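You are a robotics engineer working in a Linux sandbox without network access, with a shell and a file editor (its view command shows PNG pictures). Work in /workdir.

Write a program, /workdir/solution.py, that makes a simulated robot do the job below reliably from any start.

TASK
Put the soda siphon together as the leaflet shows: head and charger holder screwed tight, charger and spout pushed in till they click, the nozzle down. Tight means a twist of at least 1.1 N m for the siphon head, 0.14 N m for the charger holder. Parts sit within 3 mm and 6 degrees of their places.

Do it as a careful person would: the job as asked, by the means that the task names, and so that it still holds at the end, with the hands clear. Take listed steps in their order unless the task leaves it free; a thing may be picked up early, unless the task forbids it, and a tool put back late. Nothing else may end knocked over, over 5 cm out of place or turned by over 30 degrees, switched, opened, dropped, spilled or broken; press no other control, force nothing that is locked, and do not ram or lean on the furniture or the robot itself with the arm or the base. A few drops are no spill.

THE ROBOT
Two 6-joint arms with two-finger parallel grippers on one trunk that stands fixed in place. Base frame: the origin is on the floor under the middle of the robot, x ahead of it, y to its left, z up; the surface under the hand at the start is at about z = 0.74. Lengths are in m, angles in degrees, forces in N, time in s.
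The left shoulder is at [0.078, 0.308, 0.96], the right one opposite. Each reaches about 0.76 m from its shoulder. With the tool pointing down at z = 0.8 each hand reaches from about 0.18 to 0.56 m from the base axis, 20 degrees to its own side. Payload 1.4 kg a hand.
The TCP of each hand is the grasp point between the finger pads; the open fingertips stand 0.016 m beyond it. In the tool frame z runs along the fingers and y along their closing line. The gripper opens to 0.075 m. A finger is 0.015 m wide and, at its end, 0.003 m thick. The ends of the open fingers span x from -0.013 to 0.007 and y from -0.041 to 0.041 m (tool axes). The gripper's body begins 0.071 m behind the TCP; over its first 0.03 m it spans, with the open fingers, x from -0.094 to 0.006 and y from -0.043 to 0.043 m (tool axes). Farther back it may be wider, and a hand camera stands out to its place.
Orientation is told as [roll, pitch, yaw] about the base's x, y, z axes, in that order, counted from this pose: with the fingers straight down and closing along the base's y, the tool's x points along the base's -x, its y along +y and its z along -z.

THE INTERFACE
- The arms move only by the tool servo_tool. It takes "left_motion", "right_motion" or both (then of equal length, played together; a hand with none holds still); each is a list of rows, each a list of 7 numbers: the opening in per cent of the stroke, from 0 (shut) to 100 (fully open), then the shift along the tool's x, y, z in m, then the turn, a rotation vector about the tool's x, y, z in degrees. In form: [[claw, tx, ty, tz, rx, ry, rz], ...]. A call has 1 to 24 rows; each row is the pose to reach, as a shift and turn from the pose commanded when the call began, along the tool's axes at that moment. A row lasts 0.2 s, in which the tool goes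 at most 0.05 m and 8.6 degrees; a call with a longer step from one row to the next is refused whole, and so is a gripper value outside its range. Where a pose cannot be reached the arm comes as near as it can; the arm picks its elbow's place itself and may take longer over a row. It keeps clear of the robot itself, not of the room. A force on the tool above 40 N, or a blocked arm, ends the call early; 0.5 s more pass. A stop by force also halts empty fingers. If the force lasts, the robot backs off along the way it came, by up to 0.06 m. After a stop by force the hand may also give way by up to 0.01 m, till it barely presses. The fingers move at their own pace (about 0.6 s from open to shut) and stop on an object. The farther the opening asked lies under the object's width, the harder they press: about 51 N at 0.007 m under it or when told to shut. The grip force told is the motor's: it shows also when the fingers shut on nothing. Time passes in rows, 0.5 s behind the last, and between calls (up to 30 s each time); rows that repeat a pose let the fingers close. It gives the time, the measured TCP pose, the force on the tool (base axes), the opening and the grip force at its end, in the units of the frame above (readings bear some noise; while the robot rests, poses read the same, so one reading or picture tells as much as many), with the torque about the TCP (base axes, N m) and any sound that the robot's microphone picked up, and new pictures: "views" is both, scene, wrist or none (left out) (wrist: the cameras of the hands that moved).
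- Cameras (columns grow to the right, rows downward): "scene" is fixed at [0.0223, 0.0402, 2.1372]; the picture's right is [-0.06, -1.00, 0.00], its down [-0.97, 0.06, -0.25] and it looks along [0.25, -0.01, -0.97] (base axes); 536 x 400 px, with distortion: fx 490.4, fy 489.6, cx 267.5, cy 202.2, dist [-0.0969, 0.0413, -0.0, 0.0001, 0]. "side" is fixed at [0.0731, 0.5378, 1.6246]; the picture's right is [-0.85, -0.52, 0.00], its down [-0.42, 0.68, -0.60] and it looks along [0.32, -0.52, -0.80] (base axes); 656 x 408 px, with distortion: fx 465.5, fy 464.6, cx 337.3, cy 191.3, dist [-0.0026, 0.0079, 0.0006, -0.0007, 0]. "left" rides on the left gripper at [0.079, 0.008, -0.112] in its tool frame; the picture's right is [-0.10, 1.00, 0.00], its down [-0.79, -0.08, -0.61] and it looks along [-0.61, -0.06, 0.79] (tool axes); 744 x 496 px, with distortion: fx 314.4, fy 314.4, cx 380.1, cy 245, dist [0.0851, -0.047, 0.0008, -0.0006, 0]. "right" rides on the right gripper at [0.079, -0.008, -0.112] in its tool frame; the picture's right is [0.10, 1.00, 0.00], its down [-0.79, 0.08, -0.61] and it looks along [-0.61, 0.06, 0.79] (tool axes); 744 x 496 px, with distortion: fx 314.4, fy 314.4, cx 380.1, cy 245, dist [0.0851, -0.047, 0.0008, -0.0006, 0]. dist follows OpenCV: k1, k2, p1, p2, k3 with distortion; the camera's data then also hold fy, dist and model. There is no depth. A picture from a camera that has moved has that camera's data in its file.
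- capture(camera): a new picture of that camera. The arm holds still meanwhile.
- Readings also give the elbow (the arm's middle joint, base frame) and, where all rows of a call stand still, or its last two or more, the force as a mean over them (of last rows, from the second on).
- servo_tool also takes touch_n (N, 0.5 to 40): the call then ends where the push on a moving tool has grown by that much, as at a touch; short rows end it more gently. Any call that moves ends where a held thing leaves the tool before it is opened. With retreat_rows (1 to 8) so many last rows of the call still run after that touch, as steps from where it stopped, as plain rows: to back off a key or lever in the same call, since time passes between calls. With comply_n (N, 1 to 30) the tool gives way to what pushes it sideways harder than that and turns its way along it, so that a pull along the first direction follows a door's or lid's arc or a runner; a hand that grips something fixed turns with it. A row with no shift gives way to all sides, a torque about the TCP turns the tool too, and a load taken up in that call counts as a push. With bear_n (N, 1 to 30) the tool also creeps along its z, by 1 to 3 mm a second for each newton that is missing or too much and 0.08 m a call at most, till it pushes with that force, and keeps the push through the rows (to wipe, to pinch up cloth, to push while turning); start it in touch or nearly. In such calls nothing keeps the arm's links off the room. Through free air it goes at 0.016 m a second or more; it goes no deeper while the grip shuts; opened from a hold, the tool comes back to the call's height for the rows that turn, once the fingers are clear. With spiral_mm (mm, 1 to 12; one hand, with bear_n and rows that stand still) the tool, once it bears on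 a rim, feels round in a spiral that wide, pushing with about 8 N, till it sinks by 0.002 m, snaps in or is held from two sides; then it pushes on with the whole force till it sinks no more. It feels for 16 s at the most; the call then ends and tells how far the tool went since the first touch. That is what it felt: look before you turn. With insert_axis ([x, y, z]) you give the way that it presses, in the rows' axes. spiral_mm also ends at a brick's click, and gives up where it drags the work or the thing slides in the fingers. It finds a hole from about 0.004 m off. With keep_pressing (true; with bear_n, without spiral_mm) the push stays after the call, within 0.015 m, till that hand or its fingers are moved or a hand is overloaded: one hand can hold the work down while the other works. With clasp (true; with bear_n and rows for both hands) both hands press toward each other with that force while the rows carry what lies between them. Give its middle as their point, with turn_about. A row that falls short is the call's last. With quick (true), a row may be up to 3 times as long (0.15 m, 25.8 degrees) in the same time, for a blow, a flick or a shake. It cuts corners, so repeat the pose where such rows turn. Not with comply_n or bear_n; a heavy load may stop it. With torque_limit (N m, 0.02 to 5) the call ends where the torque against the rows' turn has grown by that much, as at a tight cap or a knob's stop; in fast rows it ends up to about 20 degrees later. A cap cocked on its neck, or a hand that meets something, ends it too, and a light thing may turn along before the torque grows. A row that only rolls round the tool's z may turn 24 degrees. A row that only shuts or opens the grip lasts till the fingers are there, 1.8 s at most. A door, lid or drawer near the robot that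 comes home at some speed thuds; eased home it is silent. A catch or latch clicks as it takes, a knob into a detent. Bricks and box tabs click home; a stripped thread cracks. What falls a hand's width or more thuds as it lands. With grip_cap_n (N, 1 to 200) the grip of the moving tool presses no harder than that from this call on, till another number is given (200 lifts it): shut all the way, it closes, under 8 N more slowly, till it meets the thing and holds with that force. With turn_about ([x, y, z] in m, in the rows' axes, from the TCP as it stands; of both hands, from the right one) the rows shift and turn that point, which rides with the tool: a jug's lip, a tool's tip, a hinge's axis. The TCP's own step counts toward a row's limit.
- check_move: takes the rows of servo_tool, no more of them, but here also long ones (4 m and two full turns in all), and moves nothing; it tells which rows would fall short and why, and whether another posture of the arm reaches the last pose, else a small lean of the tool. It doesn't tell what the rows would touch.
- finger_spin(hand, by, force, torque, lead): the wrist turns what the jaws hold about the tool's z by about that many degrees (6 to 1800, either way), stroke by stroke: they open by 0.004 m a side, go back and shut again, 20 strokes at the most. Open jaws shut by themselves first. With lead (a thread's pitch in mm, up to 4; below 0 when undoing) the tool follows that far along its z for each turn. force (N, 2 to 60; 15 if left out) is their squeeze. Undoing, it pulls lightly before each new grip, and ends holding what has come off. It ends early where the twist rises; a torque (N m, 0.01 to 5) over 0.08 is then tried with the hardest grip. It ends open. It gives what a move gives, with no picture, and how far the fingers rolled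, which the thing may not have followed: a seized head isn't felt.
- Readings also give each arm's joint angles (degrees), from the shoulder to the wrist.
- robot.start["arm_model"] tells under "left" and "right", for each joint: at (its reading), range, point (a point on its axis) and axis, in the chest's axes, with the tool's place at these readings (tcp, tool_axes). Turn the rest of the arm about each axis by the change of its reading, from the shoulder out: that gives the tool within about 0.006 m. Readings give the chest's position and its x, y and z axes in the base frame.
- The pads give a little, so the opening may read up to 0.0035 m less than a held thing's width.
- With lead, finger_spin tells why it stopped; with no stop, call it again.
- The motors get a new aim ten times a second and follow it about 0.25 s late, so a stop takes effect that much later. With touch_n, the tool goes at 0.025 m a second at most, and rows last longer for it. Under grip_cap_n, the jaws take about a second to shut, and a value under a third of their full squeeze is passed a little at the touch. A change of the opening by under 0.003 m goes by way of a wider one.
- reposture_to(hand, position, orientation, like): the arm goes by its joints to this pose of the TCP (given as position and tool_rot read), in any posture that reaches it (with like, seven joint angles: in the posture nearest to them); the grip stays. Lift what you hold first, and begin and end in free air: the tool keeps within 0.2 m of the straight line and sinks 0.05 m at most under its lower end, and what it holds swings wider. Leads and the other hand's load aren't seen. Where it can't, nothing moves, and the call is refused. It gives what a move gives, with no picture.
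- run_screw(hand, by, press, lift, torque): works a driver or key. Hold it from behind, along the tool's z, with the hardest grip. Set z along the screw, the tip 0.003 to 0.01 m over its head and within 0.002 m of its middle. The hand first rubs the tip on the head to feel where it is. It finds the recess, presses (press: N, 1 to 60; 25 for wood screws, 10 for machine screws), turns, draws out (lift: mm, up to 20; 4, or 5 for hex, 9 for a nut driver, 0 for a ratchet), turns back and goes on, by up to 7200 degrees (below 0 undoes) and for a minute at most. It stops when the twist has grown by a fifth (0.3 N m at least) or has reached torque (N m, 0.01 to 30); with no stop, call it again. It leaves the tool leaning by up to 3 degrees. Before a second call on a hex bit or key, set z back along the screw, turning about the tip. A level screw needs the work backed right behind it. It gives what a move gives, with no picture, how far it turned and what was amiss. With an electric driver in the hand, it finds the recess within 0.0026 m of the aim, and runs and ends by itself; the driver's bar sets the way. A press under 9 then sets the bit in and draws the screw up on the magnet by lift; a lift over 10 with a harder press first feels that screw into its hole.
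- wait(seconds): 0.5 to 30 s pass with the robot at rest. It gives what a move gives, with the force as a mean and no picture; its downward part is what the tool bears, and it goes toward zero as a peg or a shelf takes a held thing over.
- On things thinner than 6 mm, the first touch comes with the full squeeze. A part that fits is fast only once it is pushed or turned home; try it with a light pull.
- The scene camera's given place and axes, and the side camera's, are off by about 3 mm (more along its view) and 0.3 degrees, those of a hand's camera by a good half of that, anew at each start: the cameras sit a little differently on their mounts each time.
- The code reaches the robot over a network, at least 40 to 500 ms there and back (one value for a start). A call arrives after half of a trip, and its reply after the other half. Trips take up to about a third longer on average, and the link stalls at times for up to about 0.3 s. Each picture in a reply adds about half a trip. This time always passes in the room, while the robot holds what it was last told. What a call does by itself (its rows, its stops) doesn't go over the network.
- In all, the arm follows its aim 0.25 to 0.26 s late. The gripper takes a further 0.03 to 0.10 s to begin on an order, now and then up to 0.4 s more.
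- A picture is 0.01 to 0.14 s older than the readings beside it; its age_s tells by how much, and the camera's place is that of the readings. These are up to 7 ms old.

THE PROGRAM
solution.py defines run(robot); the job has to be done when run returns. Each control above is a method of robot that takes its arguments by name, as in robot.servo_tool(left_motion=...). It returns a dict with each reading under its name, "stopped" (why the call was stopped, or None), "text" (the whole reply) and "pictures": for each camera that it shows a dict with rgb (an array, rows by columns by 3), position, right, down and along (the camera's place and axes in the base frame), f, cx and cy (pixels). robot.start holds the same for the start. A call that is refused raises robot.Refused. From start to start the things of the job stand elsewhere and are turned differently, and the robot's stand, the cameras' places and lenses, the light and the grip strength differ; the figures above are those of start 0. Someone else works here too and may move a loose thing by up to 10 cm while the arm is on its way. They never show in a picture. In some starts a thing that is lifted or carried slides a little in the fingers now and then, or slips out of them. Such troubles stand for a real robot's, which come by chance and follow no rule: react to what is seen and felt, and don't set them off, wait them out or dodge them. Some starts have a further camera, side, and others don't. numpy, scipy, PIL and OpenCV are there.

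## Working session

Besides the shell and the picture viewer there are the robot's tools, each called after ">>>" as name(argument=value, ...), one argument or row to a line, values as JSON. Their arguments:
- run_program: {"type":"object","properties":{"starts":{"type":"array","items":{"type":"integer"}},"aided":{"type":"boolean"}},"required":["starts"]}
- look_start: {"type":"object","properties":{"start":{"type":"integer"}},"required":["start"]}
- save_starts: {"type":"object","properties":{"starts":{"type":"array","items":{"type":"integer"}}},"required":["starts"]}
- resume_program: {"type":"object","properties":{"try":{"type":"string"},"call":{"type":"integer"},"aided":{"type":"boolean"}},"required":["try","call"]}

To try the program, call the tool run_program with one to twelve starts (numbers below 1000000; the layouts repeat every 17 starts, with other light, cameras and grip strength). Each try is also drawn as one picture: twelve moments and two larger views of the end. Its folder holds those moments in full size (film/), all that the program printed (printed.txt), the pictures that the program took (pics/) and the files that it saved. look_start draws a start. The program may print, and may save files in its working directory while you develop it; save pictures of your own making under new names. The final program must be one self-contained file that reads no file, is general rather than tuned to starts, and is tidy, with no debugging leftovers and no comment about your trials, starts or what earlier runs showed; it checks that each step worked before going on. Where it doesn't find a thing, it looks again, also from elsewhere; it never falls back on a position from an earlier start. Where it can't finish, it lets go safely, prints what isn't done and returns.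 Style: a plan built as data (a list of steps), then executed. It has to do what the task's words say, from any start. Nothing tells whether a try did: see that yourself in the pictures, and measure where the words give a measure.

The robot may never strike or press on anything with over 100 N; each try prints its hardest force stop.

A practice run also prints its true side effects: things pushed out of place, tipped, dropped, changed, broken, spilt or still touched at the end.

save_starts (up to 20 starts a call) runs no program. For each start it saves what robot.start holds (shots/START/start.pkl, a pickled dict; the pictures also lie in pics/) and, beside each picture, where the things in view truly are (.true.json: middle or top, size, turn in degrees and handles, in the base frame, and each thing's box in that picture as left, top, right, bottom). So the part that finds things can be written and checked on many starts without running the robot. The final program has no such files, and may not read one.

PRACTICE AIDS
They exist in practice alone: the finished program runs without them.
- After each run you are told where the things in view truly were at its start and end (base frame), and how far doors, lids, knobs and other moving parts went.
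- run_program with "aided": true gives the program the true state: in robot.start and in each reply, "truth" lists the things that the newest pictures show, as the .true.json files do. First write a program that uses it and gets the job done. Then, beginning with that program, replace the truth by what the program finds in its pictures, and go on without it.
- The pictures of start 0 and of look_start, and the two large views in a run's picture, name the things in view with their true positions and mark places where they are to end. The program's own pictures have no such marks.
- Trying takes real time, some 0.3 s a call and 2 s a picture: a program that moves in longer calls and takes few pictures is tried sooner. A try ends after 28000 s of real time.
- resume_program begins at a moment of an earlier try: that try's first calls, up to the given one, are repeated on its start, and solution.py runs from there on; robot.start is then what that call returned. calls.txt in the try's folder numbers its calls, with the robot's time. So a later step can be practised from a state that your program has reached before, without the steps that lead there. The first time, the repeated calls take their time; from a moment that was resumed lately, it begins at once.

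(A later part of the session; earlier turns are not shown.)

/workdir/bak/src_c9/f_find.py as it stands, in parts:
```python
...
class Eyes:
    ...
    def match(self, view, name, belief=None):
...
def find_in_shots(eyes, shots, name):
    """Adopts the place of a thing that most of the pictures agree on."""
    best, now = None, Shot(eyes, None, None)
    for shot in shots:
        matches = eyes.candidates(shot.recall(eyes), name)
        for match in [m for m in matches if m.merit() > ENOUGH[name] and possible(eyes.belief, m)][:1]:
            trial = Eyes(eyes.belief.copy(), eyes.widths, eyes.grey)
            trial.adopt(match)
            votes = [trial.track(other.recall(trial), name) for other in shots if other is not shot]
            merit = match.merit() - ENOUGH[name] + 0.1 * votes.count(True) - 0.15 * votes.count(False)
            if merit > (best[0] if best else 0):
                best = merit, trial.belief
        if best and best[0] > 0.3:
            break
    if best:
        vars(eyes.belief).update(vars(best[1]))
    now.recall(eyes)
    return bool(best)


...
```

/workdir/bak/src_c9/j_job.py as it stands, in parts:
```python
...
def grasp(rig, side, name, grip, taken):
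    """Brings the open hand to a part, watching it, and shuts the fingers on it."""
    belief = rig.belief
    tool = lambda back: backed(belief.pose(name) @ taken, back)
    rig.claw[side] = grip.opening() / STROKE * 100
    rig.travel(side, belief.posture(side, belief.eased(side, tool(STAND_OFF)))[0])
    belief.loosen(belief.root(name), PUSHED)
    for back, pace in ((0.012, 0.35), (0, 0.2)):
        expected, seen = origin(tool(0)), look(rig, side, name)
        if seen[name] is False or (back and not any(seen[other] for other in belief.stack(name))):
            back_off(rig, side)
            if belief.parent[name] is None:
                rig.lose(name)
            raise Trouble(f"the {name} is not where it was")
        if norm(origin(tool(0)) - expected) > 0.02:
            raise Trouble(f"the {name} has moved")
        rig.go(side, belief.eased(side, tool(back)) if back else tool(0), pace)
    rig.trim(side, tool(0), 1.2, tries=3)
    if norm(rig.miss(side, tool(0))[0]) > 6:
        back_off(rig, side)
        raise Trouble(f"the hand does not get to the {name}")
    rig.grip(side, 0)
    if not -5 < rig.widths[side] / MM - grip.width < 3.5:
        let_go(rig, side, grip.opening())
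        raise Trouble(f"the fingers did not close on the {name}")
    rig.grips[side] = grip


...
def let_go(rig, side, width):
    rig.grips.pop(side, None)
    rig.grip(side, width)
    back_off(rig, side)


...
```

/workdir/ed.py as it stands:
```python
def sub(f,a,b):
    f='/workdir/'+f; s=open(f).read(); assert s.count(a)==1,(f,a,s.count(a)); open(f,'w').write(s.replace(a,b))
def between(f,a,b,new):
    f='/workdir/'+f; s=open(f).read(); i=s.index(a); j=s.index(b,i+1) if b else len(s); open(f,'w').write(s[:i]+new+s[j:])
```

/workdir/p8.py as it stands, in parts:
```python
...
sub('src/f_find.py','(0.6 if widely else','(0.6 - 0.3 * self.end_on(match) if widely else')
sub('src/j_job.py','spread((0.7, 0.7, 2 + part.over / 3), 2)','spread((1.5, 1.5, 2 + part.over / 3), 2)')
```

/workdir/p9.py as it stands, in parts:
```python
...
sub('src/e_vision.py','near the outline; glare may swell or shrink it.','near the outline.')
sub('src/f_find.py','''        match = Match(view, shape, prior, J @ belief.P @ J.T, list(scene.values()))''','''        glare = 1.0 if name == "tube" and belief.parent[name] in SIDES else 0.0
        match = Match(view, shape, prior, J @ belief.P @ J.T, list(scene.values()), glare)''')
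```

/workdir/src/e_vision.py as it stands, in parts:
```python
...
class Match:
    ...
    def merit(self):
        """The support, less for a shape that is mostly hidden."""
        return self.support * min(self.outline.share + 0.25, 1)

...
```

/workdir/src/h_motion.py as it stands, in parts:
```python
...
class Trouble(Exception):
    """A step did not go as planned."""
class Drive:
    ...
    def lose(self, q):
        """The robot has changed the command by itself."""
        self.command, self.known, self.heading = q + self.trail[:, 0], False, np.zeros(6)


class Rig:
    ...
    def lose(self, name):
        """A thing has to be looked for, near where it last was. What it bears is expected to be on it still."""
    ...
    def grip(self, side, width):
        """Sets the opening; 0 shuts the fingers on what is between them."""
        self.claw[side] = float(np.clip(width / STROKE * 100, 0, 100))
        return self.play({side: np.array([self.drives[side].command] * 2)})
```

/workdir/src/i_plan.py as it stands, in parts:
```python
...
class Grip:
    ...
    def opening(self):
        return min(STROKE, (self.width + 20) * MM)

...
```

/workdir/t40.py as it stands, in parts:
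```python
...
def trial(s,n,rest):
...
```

View /tmp/o.jpg

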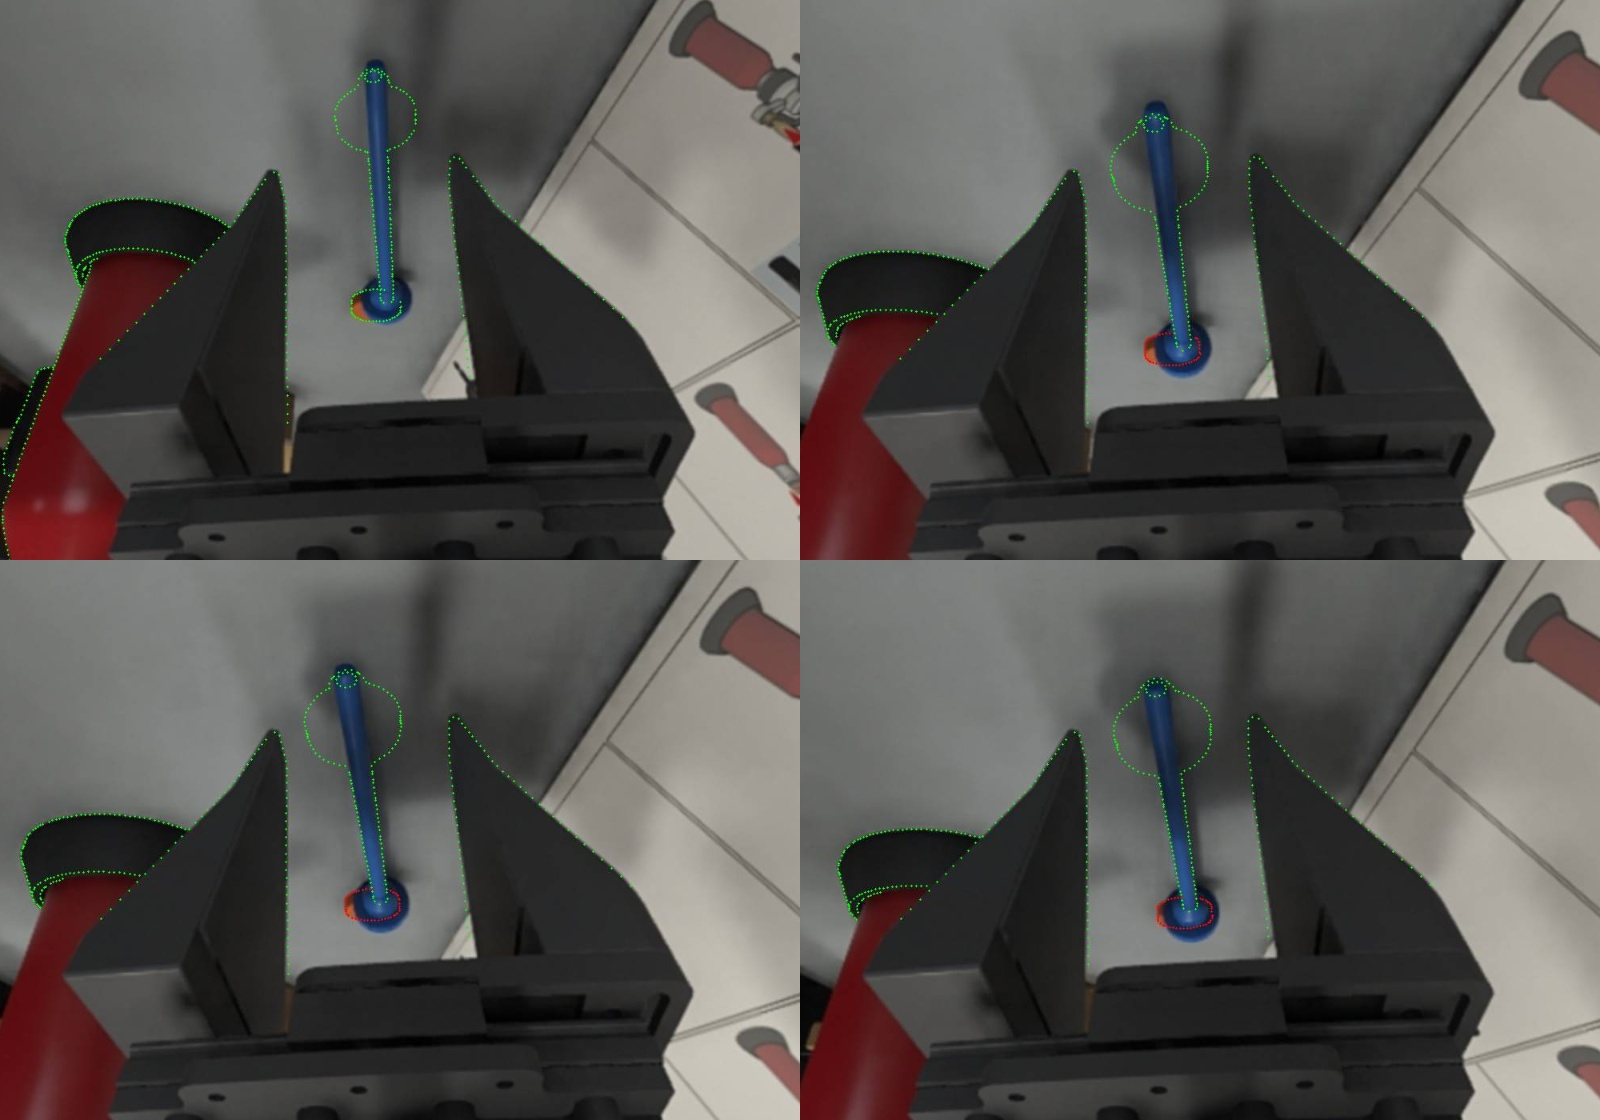

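```bash
cd /workdir && grep -n "tube" runs/032_start47/log.txt | head -12 | cut -c1-170; cat t48.py; cat src/e_vision.py
```

```text
36: #33 LOOK l foot=True left+0.51/1 bott+0.52/2 gask+0.82/1 foot+0.72/0 tube+0.35/2 slee+0.80/1
45: #38 LOOK l foot=True left+0.59/1 bott+0.42/1 gask+0.82/2 foot+0.71/1 tube+0.38/2 slee+0.82/0
52: #42 LOOK l bottle=True left+0.50/1 bott+0.57/1 gask+0.58/2 foot+0.76/1 bloc+0.84/1 tube+0.49/0 slee+0.77/1 head+0.53/1 spou+0.53/0
55: #44 LOOK l bottle=True left+0.52/1 bott+0.59/2 gask+0.55/2 foot+0.79/1 bloc+0.80/1 tube+0.50/1 slee+0.67/1 head+0.62/1 spou+0.57/1
62: #48 LOOK l bottle=True left+0.45/1 bott+0.59/1 gask+0.56/0 foot+0.71/1 bloc+0.84/0 tube+0.49/0 head+0.55/0 spou+0.52/0
77: #60 LOOK l bottle=True left+0.67/1 bott+0.59/1 foot+0.64/1 bloc+0.82/1 tube+0.51/1 slee+0.76/1
80: #62 LOOK l bottle=True left+0.64/1 bott+0.38/1 foot+0.65/1 bloc+0.83/1 tube+0.89/2 slee+0.69/1
112: #84 LOOK r bottle=True righ+0.44/1 bott+0.52/1 tube?0.20/2 slee+0.72/2
115: #86 LOOK r bottle=True righ+0.55/1 bott+0.42/2 tube!0.13/2 slee+0.63/2
122: #90 LOOK r bottle=True righ+0.51/1 bott+0.44/1 tube?0.16/2 slee+0.66/3
127: #94 LOOK r bottle=True righ+0.59/1 bott+0.65/2 gask+0.70/2 bloc+0.69/1 tube+0.58/2 hold+0.67/1 char+0.75/0 head+0.59/1 spou+0.57/0
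130: #96 LOOK l bottle=True left+0.60/1 bott+0.60/2 gask+0.56/2 foot+0.76/0 tube+0.51/1 slee+0.77/1 head+0.51/1
# survey replay from a full run:  t48.py RUN [pictures of THING]
from lib import *
import sys,re
def centre(b,n):
    T=b.pose(n); c={'head':(19.5e-3,12.8e-3,.034),'spout':(-.0155,0,-.0095),'leaflet':(.085,0,.13)}.get(n,SHAPES[n].centre); return apply(T,np.array(c))
def report(b,T):
    ns=[n for n in b.things() if n in T]; A=np.array([centre(b,n)[:2] for n in ns]); B=np.array([T[n]['centre'][:2] for n in ns]); w=np.array([n not in('leaflet','tube','spout') for n in ns])
    for _ in range(3):
        a,bb=A[w]-A[w].mean(0),B[w]-B[w].mean(0); th=np.arctan2((a[:,0]*bb[:,1]-a[:,1]*bb[:,0]).sum(),(a*bb).sum()); R=np.array([[np.cos(th),-np.sin(th)],[np.sin(th),np.cos(th)]])
        E=norm((A-A[w].mean(0))@R.T+B[w].mean(0)-B)*1000; w=w&(E<max(5,2*np.median(E[w])))
    return ' '.join(f'{n[:4]} {e:.0f}' for n,e in zip(ns,E))+' MISSING '*(len(b.things())<11)+' '.join(n for n in SHAPES if n not in b.local)
def replay(d):
    ns,fs,C=captures(d); rig=state(d,0); sh=[]; last=0
    for n,f in list(zip(ns,fs))[:8]:
        for c in C:
            if last<=c[0]<n:
                for s in SIDES: rig.belief.moved(s,c[4][s])
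        last=n; sh.append(shot(rig,f,C,n))
    return rig,sh
if __name__=='__main__':
    if sys.argv[-1] in MARKS:
        d,name=sys.argv[1:]; rig,sh=replay(d); ims=[]
        def note(self,view,m):
            if m.name==name: print(view.side,f'{m.support:.2f} z {norm(m.z):.1f} sh {m.outline.share:.2f}',origin(self.belief.pose(view.camera)@m.pose())*1000); ims.append((view,m.outline.uv.copy()))
        Eyes.note=note; ad=Eyes.adopt
        def adopt(self,m): print('adopt',m.name,m.view.side,f'{m.support:.2f} sh {m.outline.share:.2f}'); (m.name==name and ims.append((m.view,m.outline.uv.copy()))); ad(self,m)
        Eyes.adopt=adopt; read_survey(rig.eyes,sh); out=[]
        for view,uv in ims[:8]:
            im=np.clip(view.image*150,0,255).astype(np.uint8).copy()
            for u in uv: cv2.circle(im,tuple(np.round(u).astype(int).tolist()),0,(0,255,0),-1)
            out.append(crop(im,*uv.mean(0),200,200,1.5,False))
        sheet(out,4,'v.png')
    else:
        for d in sys.argv[1:]:
            rig,sh=replay(d); t=time.time(); read_survey(rig.eyes,sh); print(d,f'{time.time()-t:.0f}s',report(rig.belief,pload(f'runs/{d}/state1.pkl')[2]),flush=True)


# ---------------------------------------------------------------- seeing

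def ramp(x, zero, one):
    return np.clip((x - zero) / (one - zero), 0, 1)


# How well a colour suits a surface, from its brightness v and its green and blue shares g and b; the table is 1.
COLOURS = {
    "black": lambda v, g, b: ramp(v, 0.7, 0.42) * ramp(b, 0.55, 0.75) * ramp(b, 1.6, 1.3),
    "red": lambda v, g, b: ramp(g, 0.78, 0.58) * ramp(b - g, -0.16, -0.08),
    "orange": lambda v, g, b: ramp(g, 0.74, 0.62) * ramp(b - g, -0.06, -0.13) * ramp(v, 0.22, 0.42),
    "gold": lambda v, g, b: ramp(g, 0.58, 0.68) * ramp(b - g, -0.2, -0.38),
    "wood": lambda v, g, b: ramp(g, 0.58, 0.68) * ramp(b - g, -0.07, -0.16) * ramp(b - g, -0.48, -0.36),
    "blue": lambda v, g, b: ramp(b, 1.18, 1.52),
    "paper": lambda v, g, b: ramp(v, 0.95, 1.3) * ramp(b, 0.65, 0.8) * ramp(b, 1.4, 1.2),
    "white top": lambda v, g, b: ramp(v, 0.75, 1.1) * ramp(b, 0.65, 0.8) * ramp(b, 1.4, 1.2) * ramp(
        v / (cv2.morphologyEx(v, cv2.MORPH_OPEN, np.ones((27, 27))) + 0.01), 1.04, 1.22),
    "white": lambda v, g, b: ramp(v, 0.2, 0.4) * ramp(b, 0.65, 0.8) * ramp(b, 1.4, 1.2),
}
LOOKS_LIKE = {"hand": "black", "black top": "black", "hole": "black", "gold top": "gold", "white top": "white"}
PALETTE = [LOOKS_LIKE.get(s, s) for s in SURFACES]
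NONE, HAND = SURFACES.index("none"), SURFACES.index("hand")


def sample(image, uv):
    """Bilinear samples at an array of pixels with three dimensions."""
    uv = uv.astype(np.float32)
    return cv2.remap(image, uv[..., 0], uv[..., 1], cv2.INTER_LINEAR, borderMode=cv2.BORDER_REPLICATE)


def windows(image, uv, reach):
    """The square patches around some pixels."""
    uv = np.round(uv).astype(int)
    low = uv.min(0)
    crop = cv2.warpAffine(image, np.c_[np.eye(2), reach - low], (uv.max(0) - low + 2 * reach + 1).tolist(),
                          flags=cv2.INTER_NEAREST)
    return sliding_window_view(crop, (2 * reach + 1,) * 2)[uv[:, 1] - low[1], uv[:, 0] - low[0]]


class View:
    """A hand camera's picture, with its colours told against the table's."""

    def __init__(self, side, picture, grey):
        self.side, self.camera, self.lens = side, side + " camera", Lens(picture)
        self.image = picture["rgb"].astype(np.float32) / np.float32(grey)
        self.maps = {}

    def colour(self, name):
        if "shares" not in self.maps:
            red, green, blue = cv2.split(cv2.GaussianBlur(self.image, (0, 0), 0.7))
            self.maps["shares"] = (np.maximum(np.maximum(red, green), blue), (green + 0.05) / (red + 0.05),
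                                   (blue + 0.05) / (red + 0.05))
        if name not in self.maps:
            self.maps[name] = COLOURS[name](*self.maps["shares"])
        return self.maps[name]

    def edges(self):
        """Each pixel's edge strength times the cosine and the sine of twice its direction."""
        if "edges" not in self.maps:
            tone = cv2.GaussianBlur(np.sqrt(self.image + 0.05), (0, 0), 0.8)
            gx, gy = cv2.Sobel(tone, -1, 1, 0, scale=0.125), cv2.Sobel(tone, -1, 0, 1, scale=0.125)
            xx, yy, xy = (cv2.transform(a * b, np.ones((1, 3))) for a, b in ((gx, gx), (gy, gy), (gx, gy)))
            size = np.sqrt(xx + yy) + 1e-6
            gain = 1 / (size * (size + 0.014))
            self.maps["edges"] = ((xx - yy) * gain, 2 * xy * gain)
        return self.maps["edges"]

    def suits(self, outline, fetch):
        """How well the colours on both sides suit each point of an outline; fetch(map, points, side) reads a map."""
        result = None
        for a, b in set(zip(outline.inner, outline.outer)):
            chosen, weight = np.flatnonzero((outline.inner == a) & (outline.outer == b)), np.float32(1)
            for own, far, side in ((PALETTE[a], PALETTE[b], -1), (PALETTE[b], PALETTE[a], 1)):
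                if own in COLOURS:
                    weight = weight * (0.2 + 0.8 * fetch(self.colour(own), chosen, side))
                elif own == "none" and far in COLOURS and far != "white":
                    weight = weight * (1 - 0.3 * fetch(self.colour(far), chosen, side))
            if np.ndim(weight):
                result = np.ones((len(outline.uv),) + weight.shape[1:], np.float32) if result is None else result
                result[chosen] = weight
        return 1 if result is None else result


def scenery(belief, widths, camera, without=()):
    """All known shapes with their poses in a camera's axes."""
    back = inverse(belief.pose(camera))
    shapes = {name: SHAPES[name] for name in belief.things()}
    shapes.update({side: hand_shape(side, round(widths[side], 4)) for side in SIDES})
    return {name: (shape, back @ belief.pose(name)) for name, shape in shapes.items() if name not in without}


def cast(scene, rays):
    """Distance, surface and the number in the scene of what each ray from the camera meets first."""
    depth, surface, number = np.full(len(rays), np.inf), np.zeros(len(rays), int), np.full(len(rays), -1)
    for i, (shape, T) in enumerate(scene):
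        d, s = shape.cast(T, rays)
        nearer = d < depth
        depth[nearer], surface[nearer], number[nearer] = d[nearer], s[nearer], i
    return depth, surface, number


class Outline:
    """The visible edges of a shape whose pose T is given in the camera's axes."""

    def __init__(self, shape, T, lens, others, count=150):
        self.lens, self.points, self.share = lens, np.zeros((0, 3)), 0.0
        distance = max(norm(apply(T, shape.centre)), 0.06)
        spacing = max(2.2 * distance / lens.f[0], shape.radius / 50)
        points, tangents = shape.edges(origin(inverse(T)), spacing)
        seen, along = apply(T, points), tangents @ axes(T).T
        across = cross(unit(seen), along)
        keep = lens.inside(lens.pixels(seen), 4) & (norm(across) > 0.1)
        if not keep.any():
            return
        length = (norm(across) * spacing * lens.f[0] / norm(seen))[keep]
        points, tangents, seen, across = points[keep], tangents[keep], seen[keep], unit(across[keep])
        aside = across * 0.25 * distance / lens.f[0]
        rays = unit(np.vstack([seen - aside, seen + aside]))
        depth, surface = (a.reshape(2, -1) for a in shape.cast(T, rays))
        own = (depth.max(0) > norm(seen) - MM) & (surface[0] != surface[1])
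        points, tangents, seen, across = points[own], tangents[own], seen[own], across[own]
        depth, surface = depth[:, own], surface[:, own]
        wide = aside[own] * 6
        near, behind, _ = (a.reshape(2, -1) for a in cast(others, unit(np.vstack([seen - wide, seen + wide]))))
        surface = np.where((near < depth - MM) & (surface == NONE), behind, surface)
        looks = np.array(PALETTE)[surface]
        clear = (near.min(0) > norm(seen) - 3 * MM) & ~((looks[0] == looks[1]) & (behind == HAND).any(0))
        self.share = clear.sum() / max(len(clear), 1) * keep.mean()
        self.length = length[own] @ clear
        run = np.cumsum(length[own] * clear) / max(self.length / count, 1.5)
        chosen = np.flatnonzero(np.diff(np.floor(run), prepend=0))
        self.points, self.tangents = points[chosen], tangents[chosen]
        self.inner, self.outer = surface[:, chosen]
        self.across = across[chosen] @ axes(T)
        outward, along = np.diff(1.0 * np.isinf(depth[:, chosen]), axis=0)[0], (self.points - shape.centre)[:, 2] / shape.radius
        self.swell = np.c_[outward, outward * along]
        self.place(T)

    def place(self, T):
        """Projects the same points for another pose: pixels, normals, and pixels per twist."""
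        seen = apply(T, self.points)
        self.uv = self.lens.pixels(seen)
        by_shift = np.swapaxes(self.lens.pixels(seen[:, None] + 1e-5 * np.eye(3)) - self.uv[:, None], 1, 2) / 1e-5
        tangent = unit(rotate(by_shift, self.tangents @ axes(T).T))
        normal = tangent[:, ::-1] * [-1, 1]
        self.normal = normal * np.where(dot(normal, rotate(by_shift, self.across @ axes(T).T)) < 0, -1, 1)[:, None]
        self.by_twist = np.concatenate([by_shift, -by_shift @ skew(seen - origin(T))], -1)
        self.normal_by_twist = np.einsum("ni,nij->nj", self.normal, self.by_twist)


class Match:
    """A shape fitted to a picture. The pose is prior + root @ z, so z counts standard deviations.
    Glare may swell or shrink the outline by so many pixels."""

    def __init__(self, view, shape, prior, cov, others, glare):
        self.view, self.shape, self.prior, self.others, self.glare = view, shape, prior, others, glare
        values, vectors = np.linalg.eigh(cov + spread(0.3, 0.2))
        self.root = vectors * np.sqrt(np.abs(values))
        self.z, self.support, self.outline = np.zeros(6), 0.0, None

    def pose(self):
        return nudged(self.prior, self.root @ self.z)

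    def draw(self):
        self.outline = Outline(self.shape, self.pose(), self.view.lens, self.others)
        return len(self.outline.points) >= 12 and self.view.lens.inside(self.outline.uv).all()

    def blur(self):
        """How many pixels the prior leaves open."""
        return np.sqrt((norm(self.outline.by_twist @ self.root) ** 2).mean(0).max())

    def scan(self, reach, bends=True):
        """Tries all shifts within reach for a few changes of size and tilt, and keeps the best."""
        line, view = self.outline, self.view
        field = line.by_twist @ self.root
        mean = field.mean(0)
        still = np.linalg.svd(mean)[2][2:].T
        _, sizes, ways = np.linalg.svd(line.normal_by_twist @ self.root @ still, full_matrices=False)
        steps = np.minimum(2.0 * sizes[:3] / np.sqrt(len(field)) / 1.3, [5, 2, 1] if bends else 0).astype(int)
        trials = np.array(list(itertools.product(*(np.arange(-n, n + 1) * 2.2 / (n + 0.3) for n in steps))))
        trials = trials[norm(trials) < 2.9] @ ways[:3] @ still.T
        offsets = np.clip(np.round(np.einsum("nij,tj->tni", field, trials)), -25, 25).astype(int)
        slack = np.abs(offsets).max()
        angle = 2 * np.arctan2(line.normal[:, 1], line.normal[:, 0]).astype(np.float32)[:, None, None]
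        cos, sin = (windows(m, line.uv, reach + slack) for m in view.edges())
        response = np.maximum(cos * np.cos(angle) + sin * np.sin(angle), 0) * view.suits(
            line, lambda m, i, side: windows(m, line.uv[i] + 2 * side * line.normal[i], reach + slack))
        response = cv2.dilate(response.reshape(-1, response.shape[2]), np.ones((3, 3))).reshape(response.shape)
        patches = sliding_window_view(response, (2 * reach + 1,) * 2, axis=(1, 2))
        shifts = np.stack(np.meshgrid(*[np.arange(-reach, reach + 1)] * 2), -1) @ np.linalg.pinv(mean).T
        best = -np.inf
        for trial, offset in zip(trials, offsets + slack):
            fit = cv2.blur(patches[np.arange(len(offset)), offset[:, 1], offset[:, 0]].mean(0), (2, 2), anchor=(0, 0))
            score = fit - dot(self.z + trial + shifts, self.z + trial + shifts) / 150
            if score.max() > best:
                best, at = score.max(), np.unravel_index(score.argmax(), score.shape)
                z, self.support = self.z + trial + shifts[at], fit[at]
        self.z = z

    def probe(self, reach):
        """The distance along each normal to the likeliest edge, and how good that edge is."""
        line, view = self.outline, self.view
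        s = np.arange(-reach - 1.25, reach + 1.3, 0.5)
        path = line.uv[:, None] + s[:, None] * line.normal[:, None]
        beside = (line.normal[:, ::-1] * [-1, 1])[:, None]
        profile = sum(sample(view.image, path + k * beside) for k in (-1, 0, 1)) / 3
        step = norm(profile[:, 3:] - profile[:, :-3])
        s, path = (s[3:] + s[:-3]) / 2, (path[:, 3:] + path[:, :-3]) / 2
        angle = 2 * np.arctan2(line.normal[:, 1], line.normal[:, 0])[:, None]
        cos, sin = (sample(m, path) for m in view.edges())
        good = np.maximum(cos * np.cos(angle) + sin * np.sin(angle), 0) * view.suits(
            line, lambda m, i, side: sample(m, path[i] + 2 * side * line.normal[i, None]))
        peak = (step[:, 1:-1] >= step[:, 2:]) & (step[:, 1:-1] > step[:, :-2])
        score = peak * good[:, 1:-1] * np.sqrt(step[:, 1:-1]) * np.exp(-0.5 * (s[1:-1] / (0.8 * reach)) ** 2)
        rows, i = np.arange(len(score)), score.argmax(1) + 1
        a, b, c = step[rows, i - 1], step[rows, i], step[rows, i + 1]
        found = score.max(1) > 0
        return np.where(found, s[i] + 0.25 * (a - c) / np.minimum(a - 2 * b + c, -1e-6), 0), found * good[rows, i]

    def settle(self, reach):
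        """One round of robust least squares on the edges near the outline."""
        self.outline.place(self.pose())
        gap, good = self.probe(reach)
        J, swell = self.outline.normal_by_twist, self.glare * self.outline.swell
        A, fit = np.c_[J @ self.root, swell], np.r_[self.z, 0, 0]
        gap = gap + A @ fit
        trust = good * min(self.outline.length / 6, 40) / len(gap) / max(0.5, reach / 3) ** 2
        for _ in range(5):
            weight = trust / (1 + ((gap - A @ fit) / (reach / 3)) ** 2)
            fit = np.linalg.solve(A.T @ (weight[:, None] * A) + np.eye(8), A.T @ (weight * gap))
        self.z, self.support = fit[:6], float(np.mean(good * ramp(np.abs(gap - A @ fit), 1.6, 0.6)))
        told = np.linalg.inv(swell.T @ (weight[:, None] * swell) + np.eye(2)) @ (swell.T * weight)
        weighed = J.T * weight - (J.T * weight) @ swell @ told
        self.information, self.pull = weighed @ J, weighed @ gap

    def find(self, guess=None, reach=70):
        """Looks near the guess, or as far around the prior as that leaves open. False if the shape is out of view."""
        if guess is not None:
            self.z = np.linalg.solve(self.root, twist_to(self.prior, guess))
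        if not self.draw():
            return False
        if self.blur() > 1.2:
            self.scan(int(min(3.5 * self.blur() + 2, reach)))
        return True

    def polish(self):
        for reaches in ((4, 3), (2, 1.5, 1.5)):
            if not self.draw():
                self.support = 0.0
                return
            for reach in reaches:
                self.settle(reach)

    def merit(self):
        """The support, less for a shape that is mostly hidden."""
        return self.support * min(self.outline.share + 0.25, 1)

    def evidence(self, swing=0.0):
        """The fit as information, no surer than shapes and lenses allow, nor than so many degrees of a swing
        between the fingers."""
        T = self.pose()
        middle = apply(T, self.outline.points.mean(0))
        floor = spread(0.12 + 0.7 * norm(middle), 0.3)
        floor[:3, :3] += np.outer(middle, middle) * 0.005 ** 2
        M, tool = carry(origin(T) - middle), inverse(MOUNTS[self.view.side])
        hinge = carry(origin(T) - origin(tool))[:, 3:] @ tool[:3, 1] * np.radians(swing)
        soften = np.linalg.inv(np.eye(6) + self.information @ (M @ floor @ M.T + np.outer(hinge, hinge)))
        return soften @ self.information, soften @ self.pull
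```

```bash
cd /workdir && python3 t48.py 032_start47 tube 2>&1 | tail -22
```

```text
adopt bottle left 0.66 sh 1.00
adopt gasket left 0.70 sh 0.71
adopt foot left 0.71 sh 0.98
adopt block left 0.62 sh 1.00
adopt spout left 0.46 sh 0.68
adopt tube left 0.49 sh 1.00
left 0.03 z 0.4 sh 0.35 [433.34 -80.88 743.92]
left 0.46 z 0.6 sh 1.00 [432.27 -80.11 743.88]
left 0.78 z 0.8 sh 0.27 [432.57 -80.19 743.82]
right 0.28 z 1.7 sh 1.00 [430.85 -81.77 741.96]
right 0.44 z 1.3 sh 0.34 [433.86 -80.59 744.2 ]
right 0.48 z 1.8 sh 1.00 [433.96 -81.01 743.92]
right 0.30 z 2.0 sh 0.61 [434.56 -78.34 744.63]
adopt head left 0.55 sh 1.00
adopt charger right 0.49 sh 0.78
adopt charger right 0.44 sh 0.56
adopt holder left 0.56 sh 0.52
adopt holder right 0.80 sh 1.00
adopt sleeve left 0.73 sh 1.00
```

View /workdir/v.png

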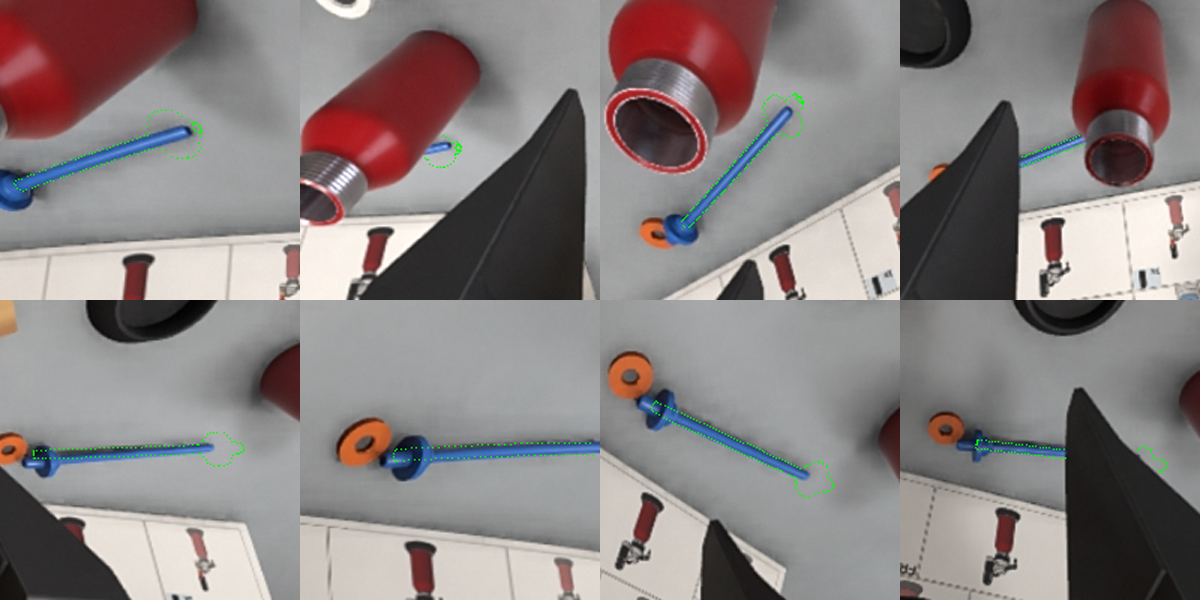

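```bash
cd /workdir && cat > /tmp/e4.py <<'EOF'
from ed import *
sub('src/f_find.py', '''                best = merit, trial.belief
        if best and best[0] > 0.3:
''', '''                best = merit, trial.belief, match.merit()
        if best and best[0] > 0.4 and best[2] > 0.7:
''')
sub('src/j_job.py', '''        let_go(rig, side, grip.opening())
        raise Trouble(f"the fingers did not close on the {name}")''', '''        let_go(rig, side, grip.opening())
        if belief.parent[name] is None:
            rig.lose(name)
        raise Trouble(f"the fingers did not close on the {name}")''')
EOF
PYTHONPATH=. python3 /tmp/e4.py; (python3 t48.py 032_start47 032_start66 031_start20 031_start50 > /tmp/t48.txt 2>&1 &) ; grep -n "^== \|^!!\|WIND\|PUSH\|TAKE" runs/032_start66/log.txt | cut -c1-190 | sed -n 8,70p
```

```text
72:   TAKE bottle left cost 0.0 grip (0, 0, 154) tilt 0 up 0.0
88:!! DROP bottle [319.1 -22.3 796.3]
91:!! TROUBLE after call 67: the bottle has slipped out of the fingers < fit insert hover travel follow play feel_grips
102:   TAKE bottle left cost 17.2 grip (0, 0, 85) tilt 60 up 0.9
108:!! TROUBLE after call 82: the bottle is not where it was < fit take grasp
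117:   TAKE bottle right cost 8.4 grip (0, 0, 85) tilt 60 up 0.9
153:   PUSH bottle calls 1 miss [-0.5  0.8 -0.3] to seat [-0.   1.   8.7]
159:   PUSH bottle calls 1 miss [-1.2  0.6  4.1] to seat [-0.8  1.1  1.1]
167:== step 3 fit ['sleeve'] after call 121 real 250s cpu 50
168:   TAKE sleeve right cost 0.5 grip (0, 0, 53) tilt 0 up 0.0
187:!! DROP sleeve [200.   80.3 844.7]
190:!! TROUBLE after call 136: the sleeve has slipped out of the fingers < fit insert hover travel follow play feel_grips
200:   TAKE sleeve left cost 5.0 grip (0, 0, 16) tilt 90 up 1.0
228:   TAKE sleeve left cost 2.9 grip (0, 0, 53) tilt 60 up -0.9
263:   PUSH sleeve calls 1 miss [-0.4  0.   3.3] to seat [ 0.3  0.3 45.3]
269:   PUSH sleeve calls 1 miss [ 0.4 -0.4  3. ] to seat [-0.6 -0.   7. ]
278:== step 4 fit ['tube'] after call 192 real 366s cpu 73
279:   TAKE tube left cost 0.1 grip (0, 0, 112) tilt 85 up -1.0
306:   TAKE tube left cost 2.8 grip (0, 0, 152.5) tilt 60 up -0.9
342:   PUSH tube calls 1 miss [ 0.2 -2.1 -2.7] to seat [  1.7   1.3 139.3]
349:   PUSH tube calls 2 miss [ 0.4 -2.1 -1.4] to seat [1.6 1.5 7.6]
359:== step 5 fit ['gasket'] after call 238 real 436s cpu 82
360:   TAKE gasket left cost 1.3 grip (0, 0, 3.6) tilt 20 up 0.3
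400:   PUSH gasket calls 1 miss [-0.2 -0.1  0.7] to seat [-0.2 -0.1  8.7]
406:   PUSH gasket calls 1 miss [-1.5 -0.7  0.2] to seat [-1.5 -0.7  0.6]
417:== step 6 fit ['head'] after call 273 real 487s cpu 87
418:   TAKE head right cost 0.7 grip (0, 0, 46.5) tilt 10 up 0.2
451:   PUSH head calls 1 miss [ 1.2 -0.   0.7] to seat [-0.9 -0.9 14.7]
462:   PUSH head calls 1 miss [-0.7 -0.9  0.3] to seat [-0.2  1.2  1.3]
464:   PUSH head calls 1 miss [-1.3 -1.2  2. ] to seat [0.  1.7 1. ]
476:== step 7 screw ['head'] after call 306 real 560s cpu 99
505:   WIND head plan 230 went 229 twist 0.08 friction 0.14 short 0.6 (-155.0, 0.905, 1)
525:   WIND head plan 200 went 199 twist 0.08 friction 0.14 short -1.0 (7.0, 0.903, 0)
548:   WIND head plan 160 went 159 twist 0.08 friction 0.13 short -2.7 (-152.0, 0.901, 1)
570:   WIND head plan 205 went 204 twist 0.10 friction 0.12 short -3.7 (6.0, 0.9, 0)
590:   WIND head plan 185 went 184 twist 0.10 friction 0.11 short -6.1 (-176.0, 0.899, 1)
629:   WIND head plan 170 went 94 twist 1.29 friction 0.11 short -6.8 (77.0, 0.897, 1)
636:!! TROUBLE after call 431: the head binds before it is down < screw
666:   WIND head plan 220 went 1 twist 1.53 friction 0.12 short -6.4 (72.0, 0.893, 5)
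673:!! TROUBLE after call 456: the head binds before it is down < screw
700:   WIND head plan 190 went 1 twist 1.63 friction 0.13 short -4.8 (65.0, 0.886, 12)
707:!! TROUBLE after call 478: the head binds before it is down < screw
718:!! TROUBLE after call 481: the head is not where it was < screw <genexpr> stroke grasp
738:!! TROUBLE after call 492: the bottle is not where it was < screw hold grasp
749:!! TROUBLE after call 495: the bottle is not where it was < screw hold grasp
760:!! TROUBLE after call 498: the bottle is not where it was < screw hold grasp
771:!! TROUBLE after call 501: the bottle is not where it was < screw hold grasp
784:== FAILED
```

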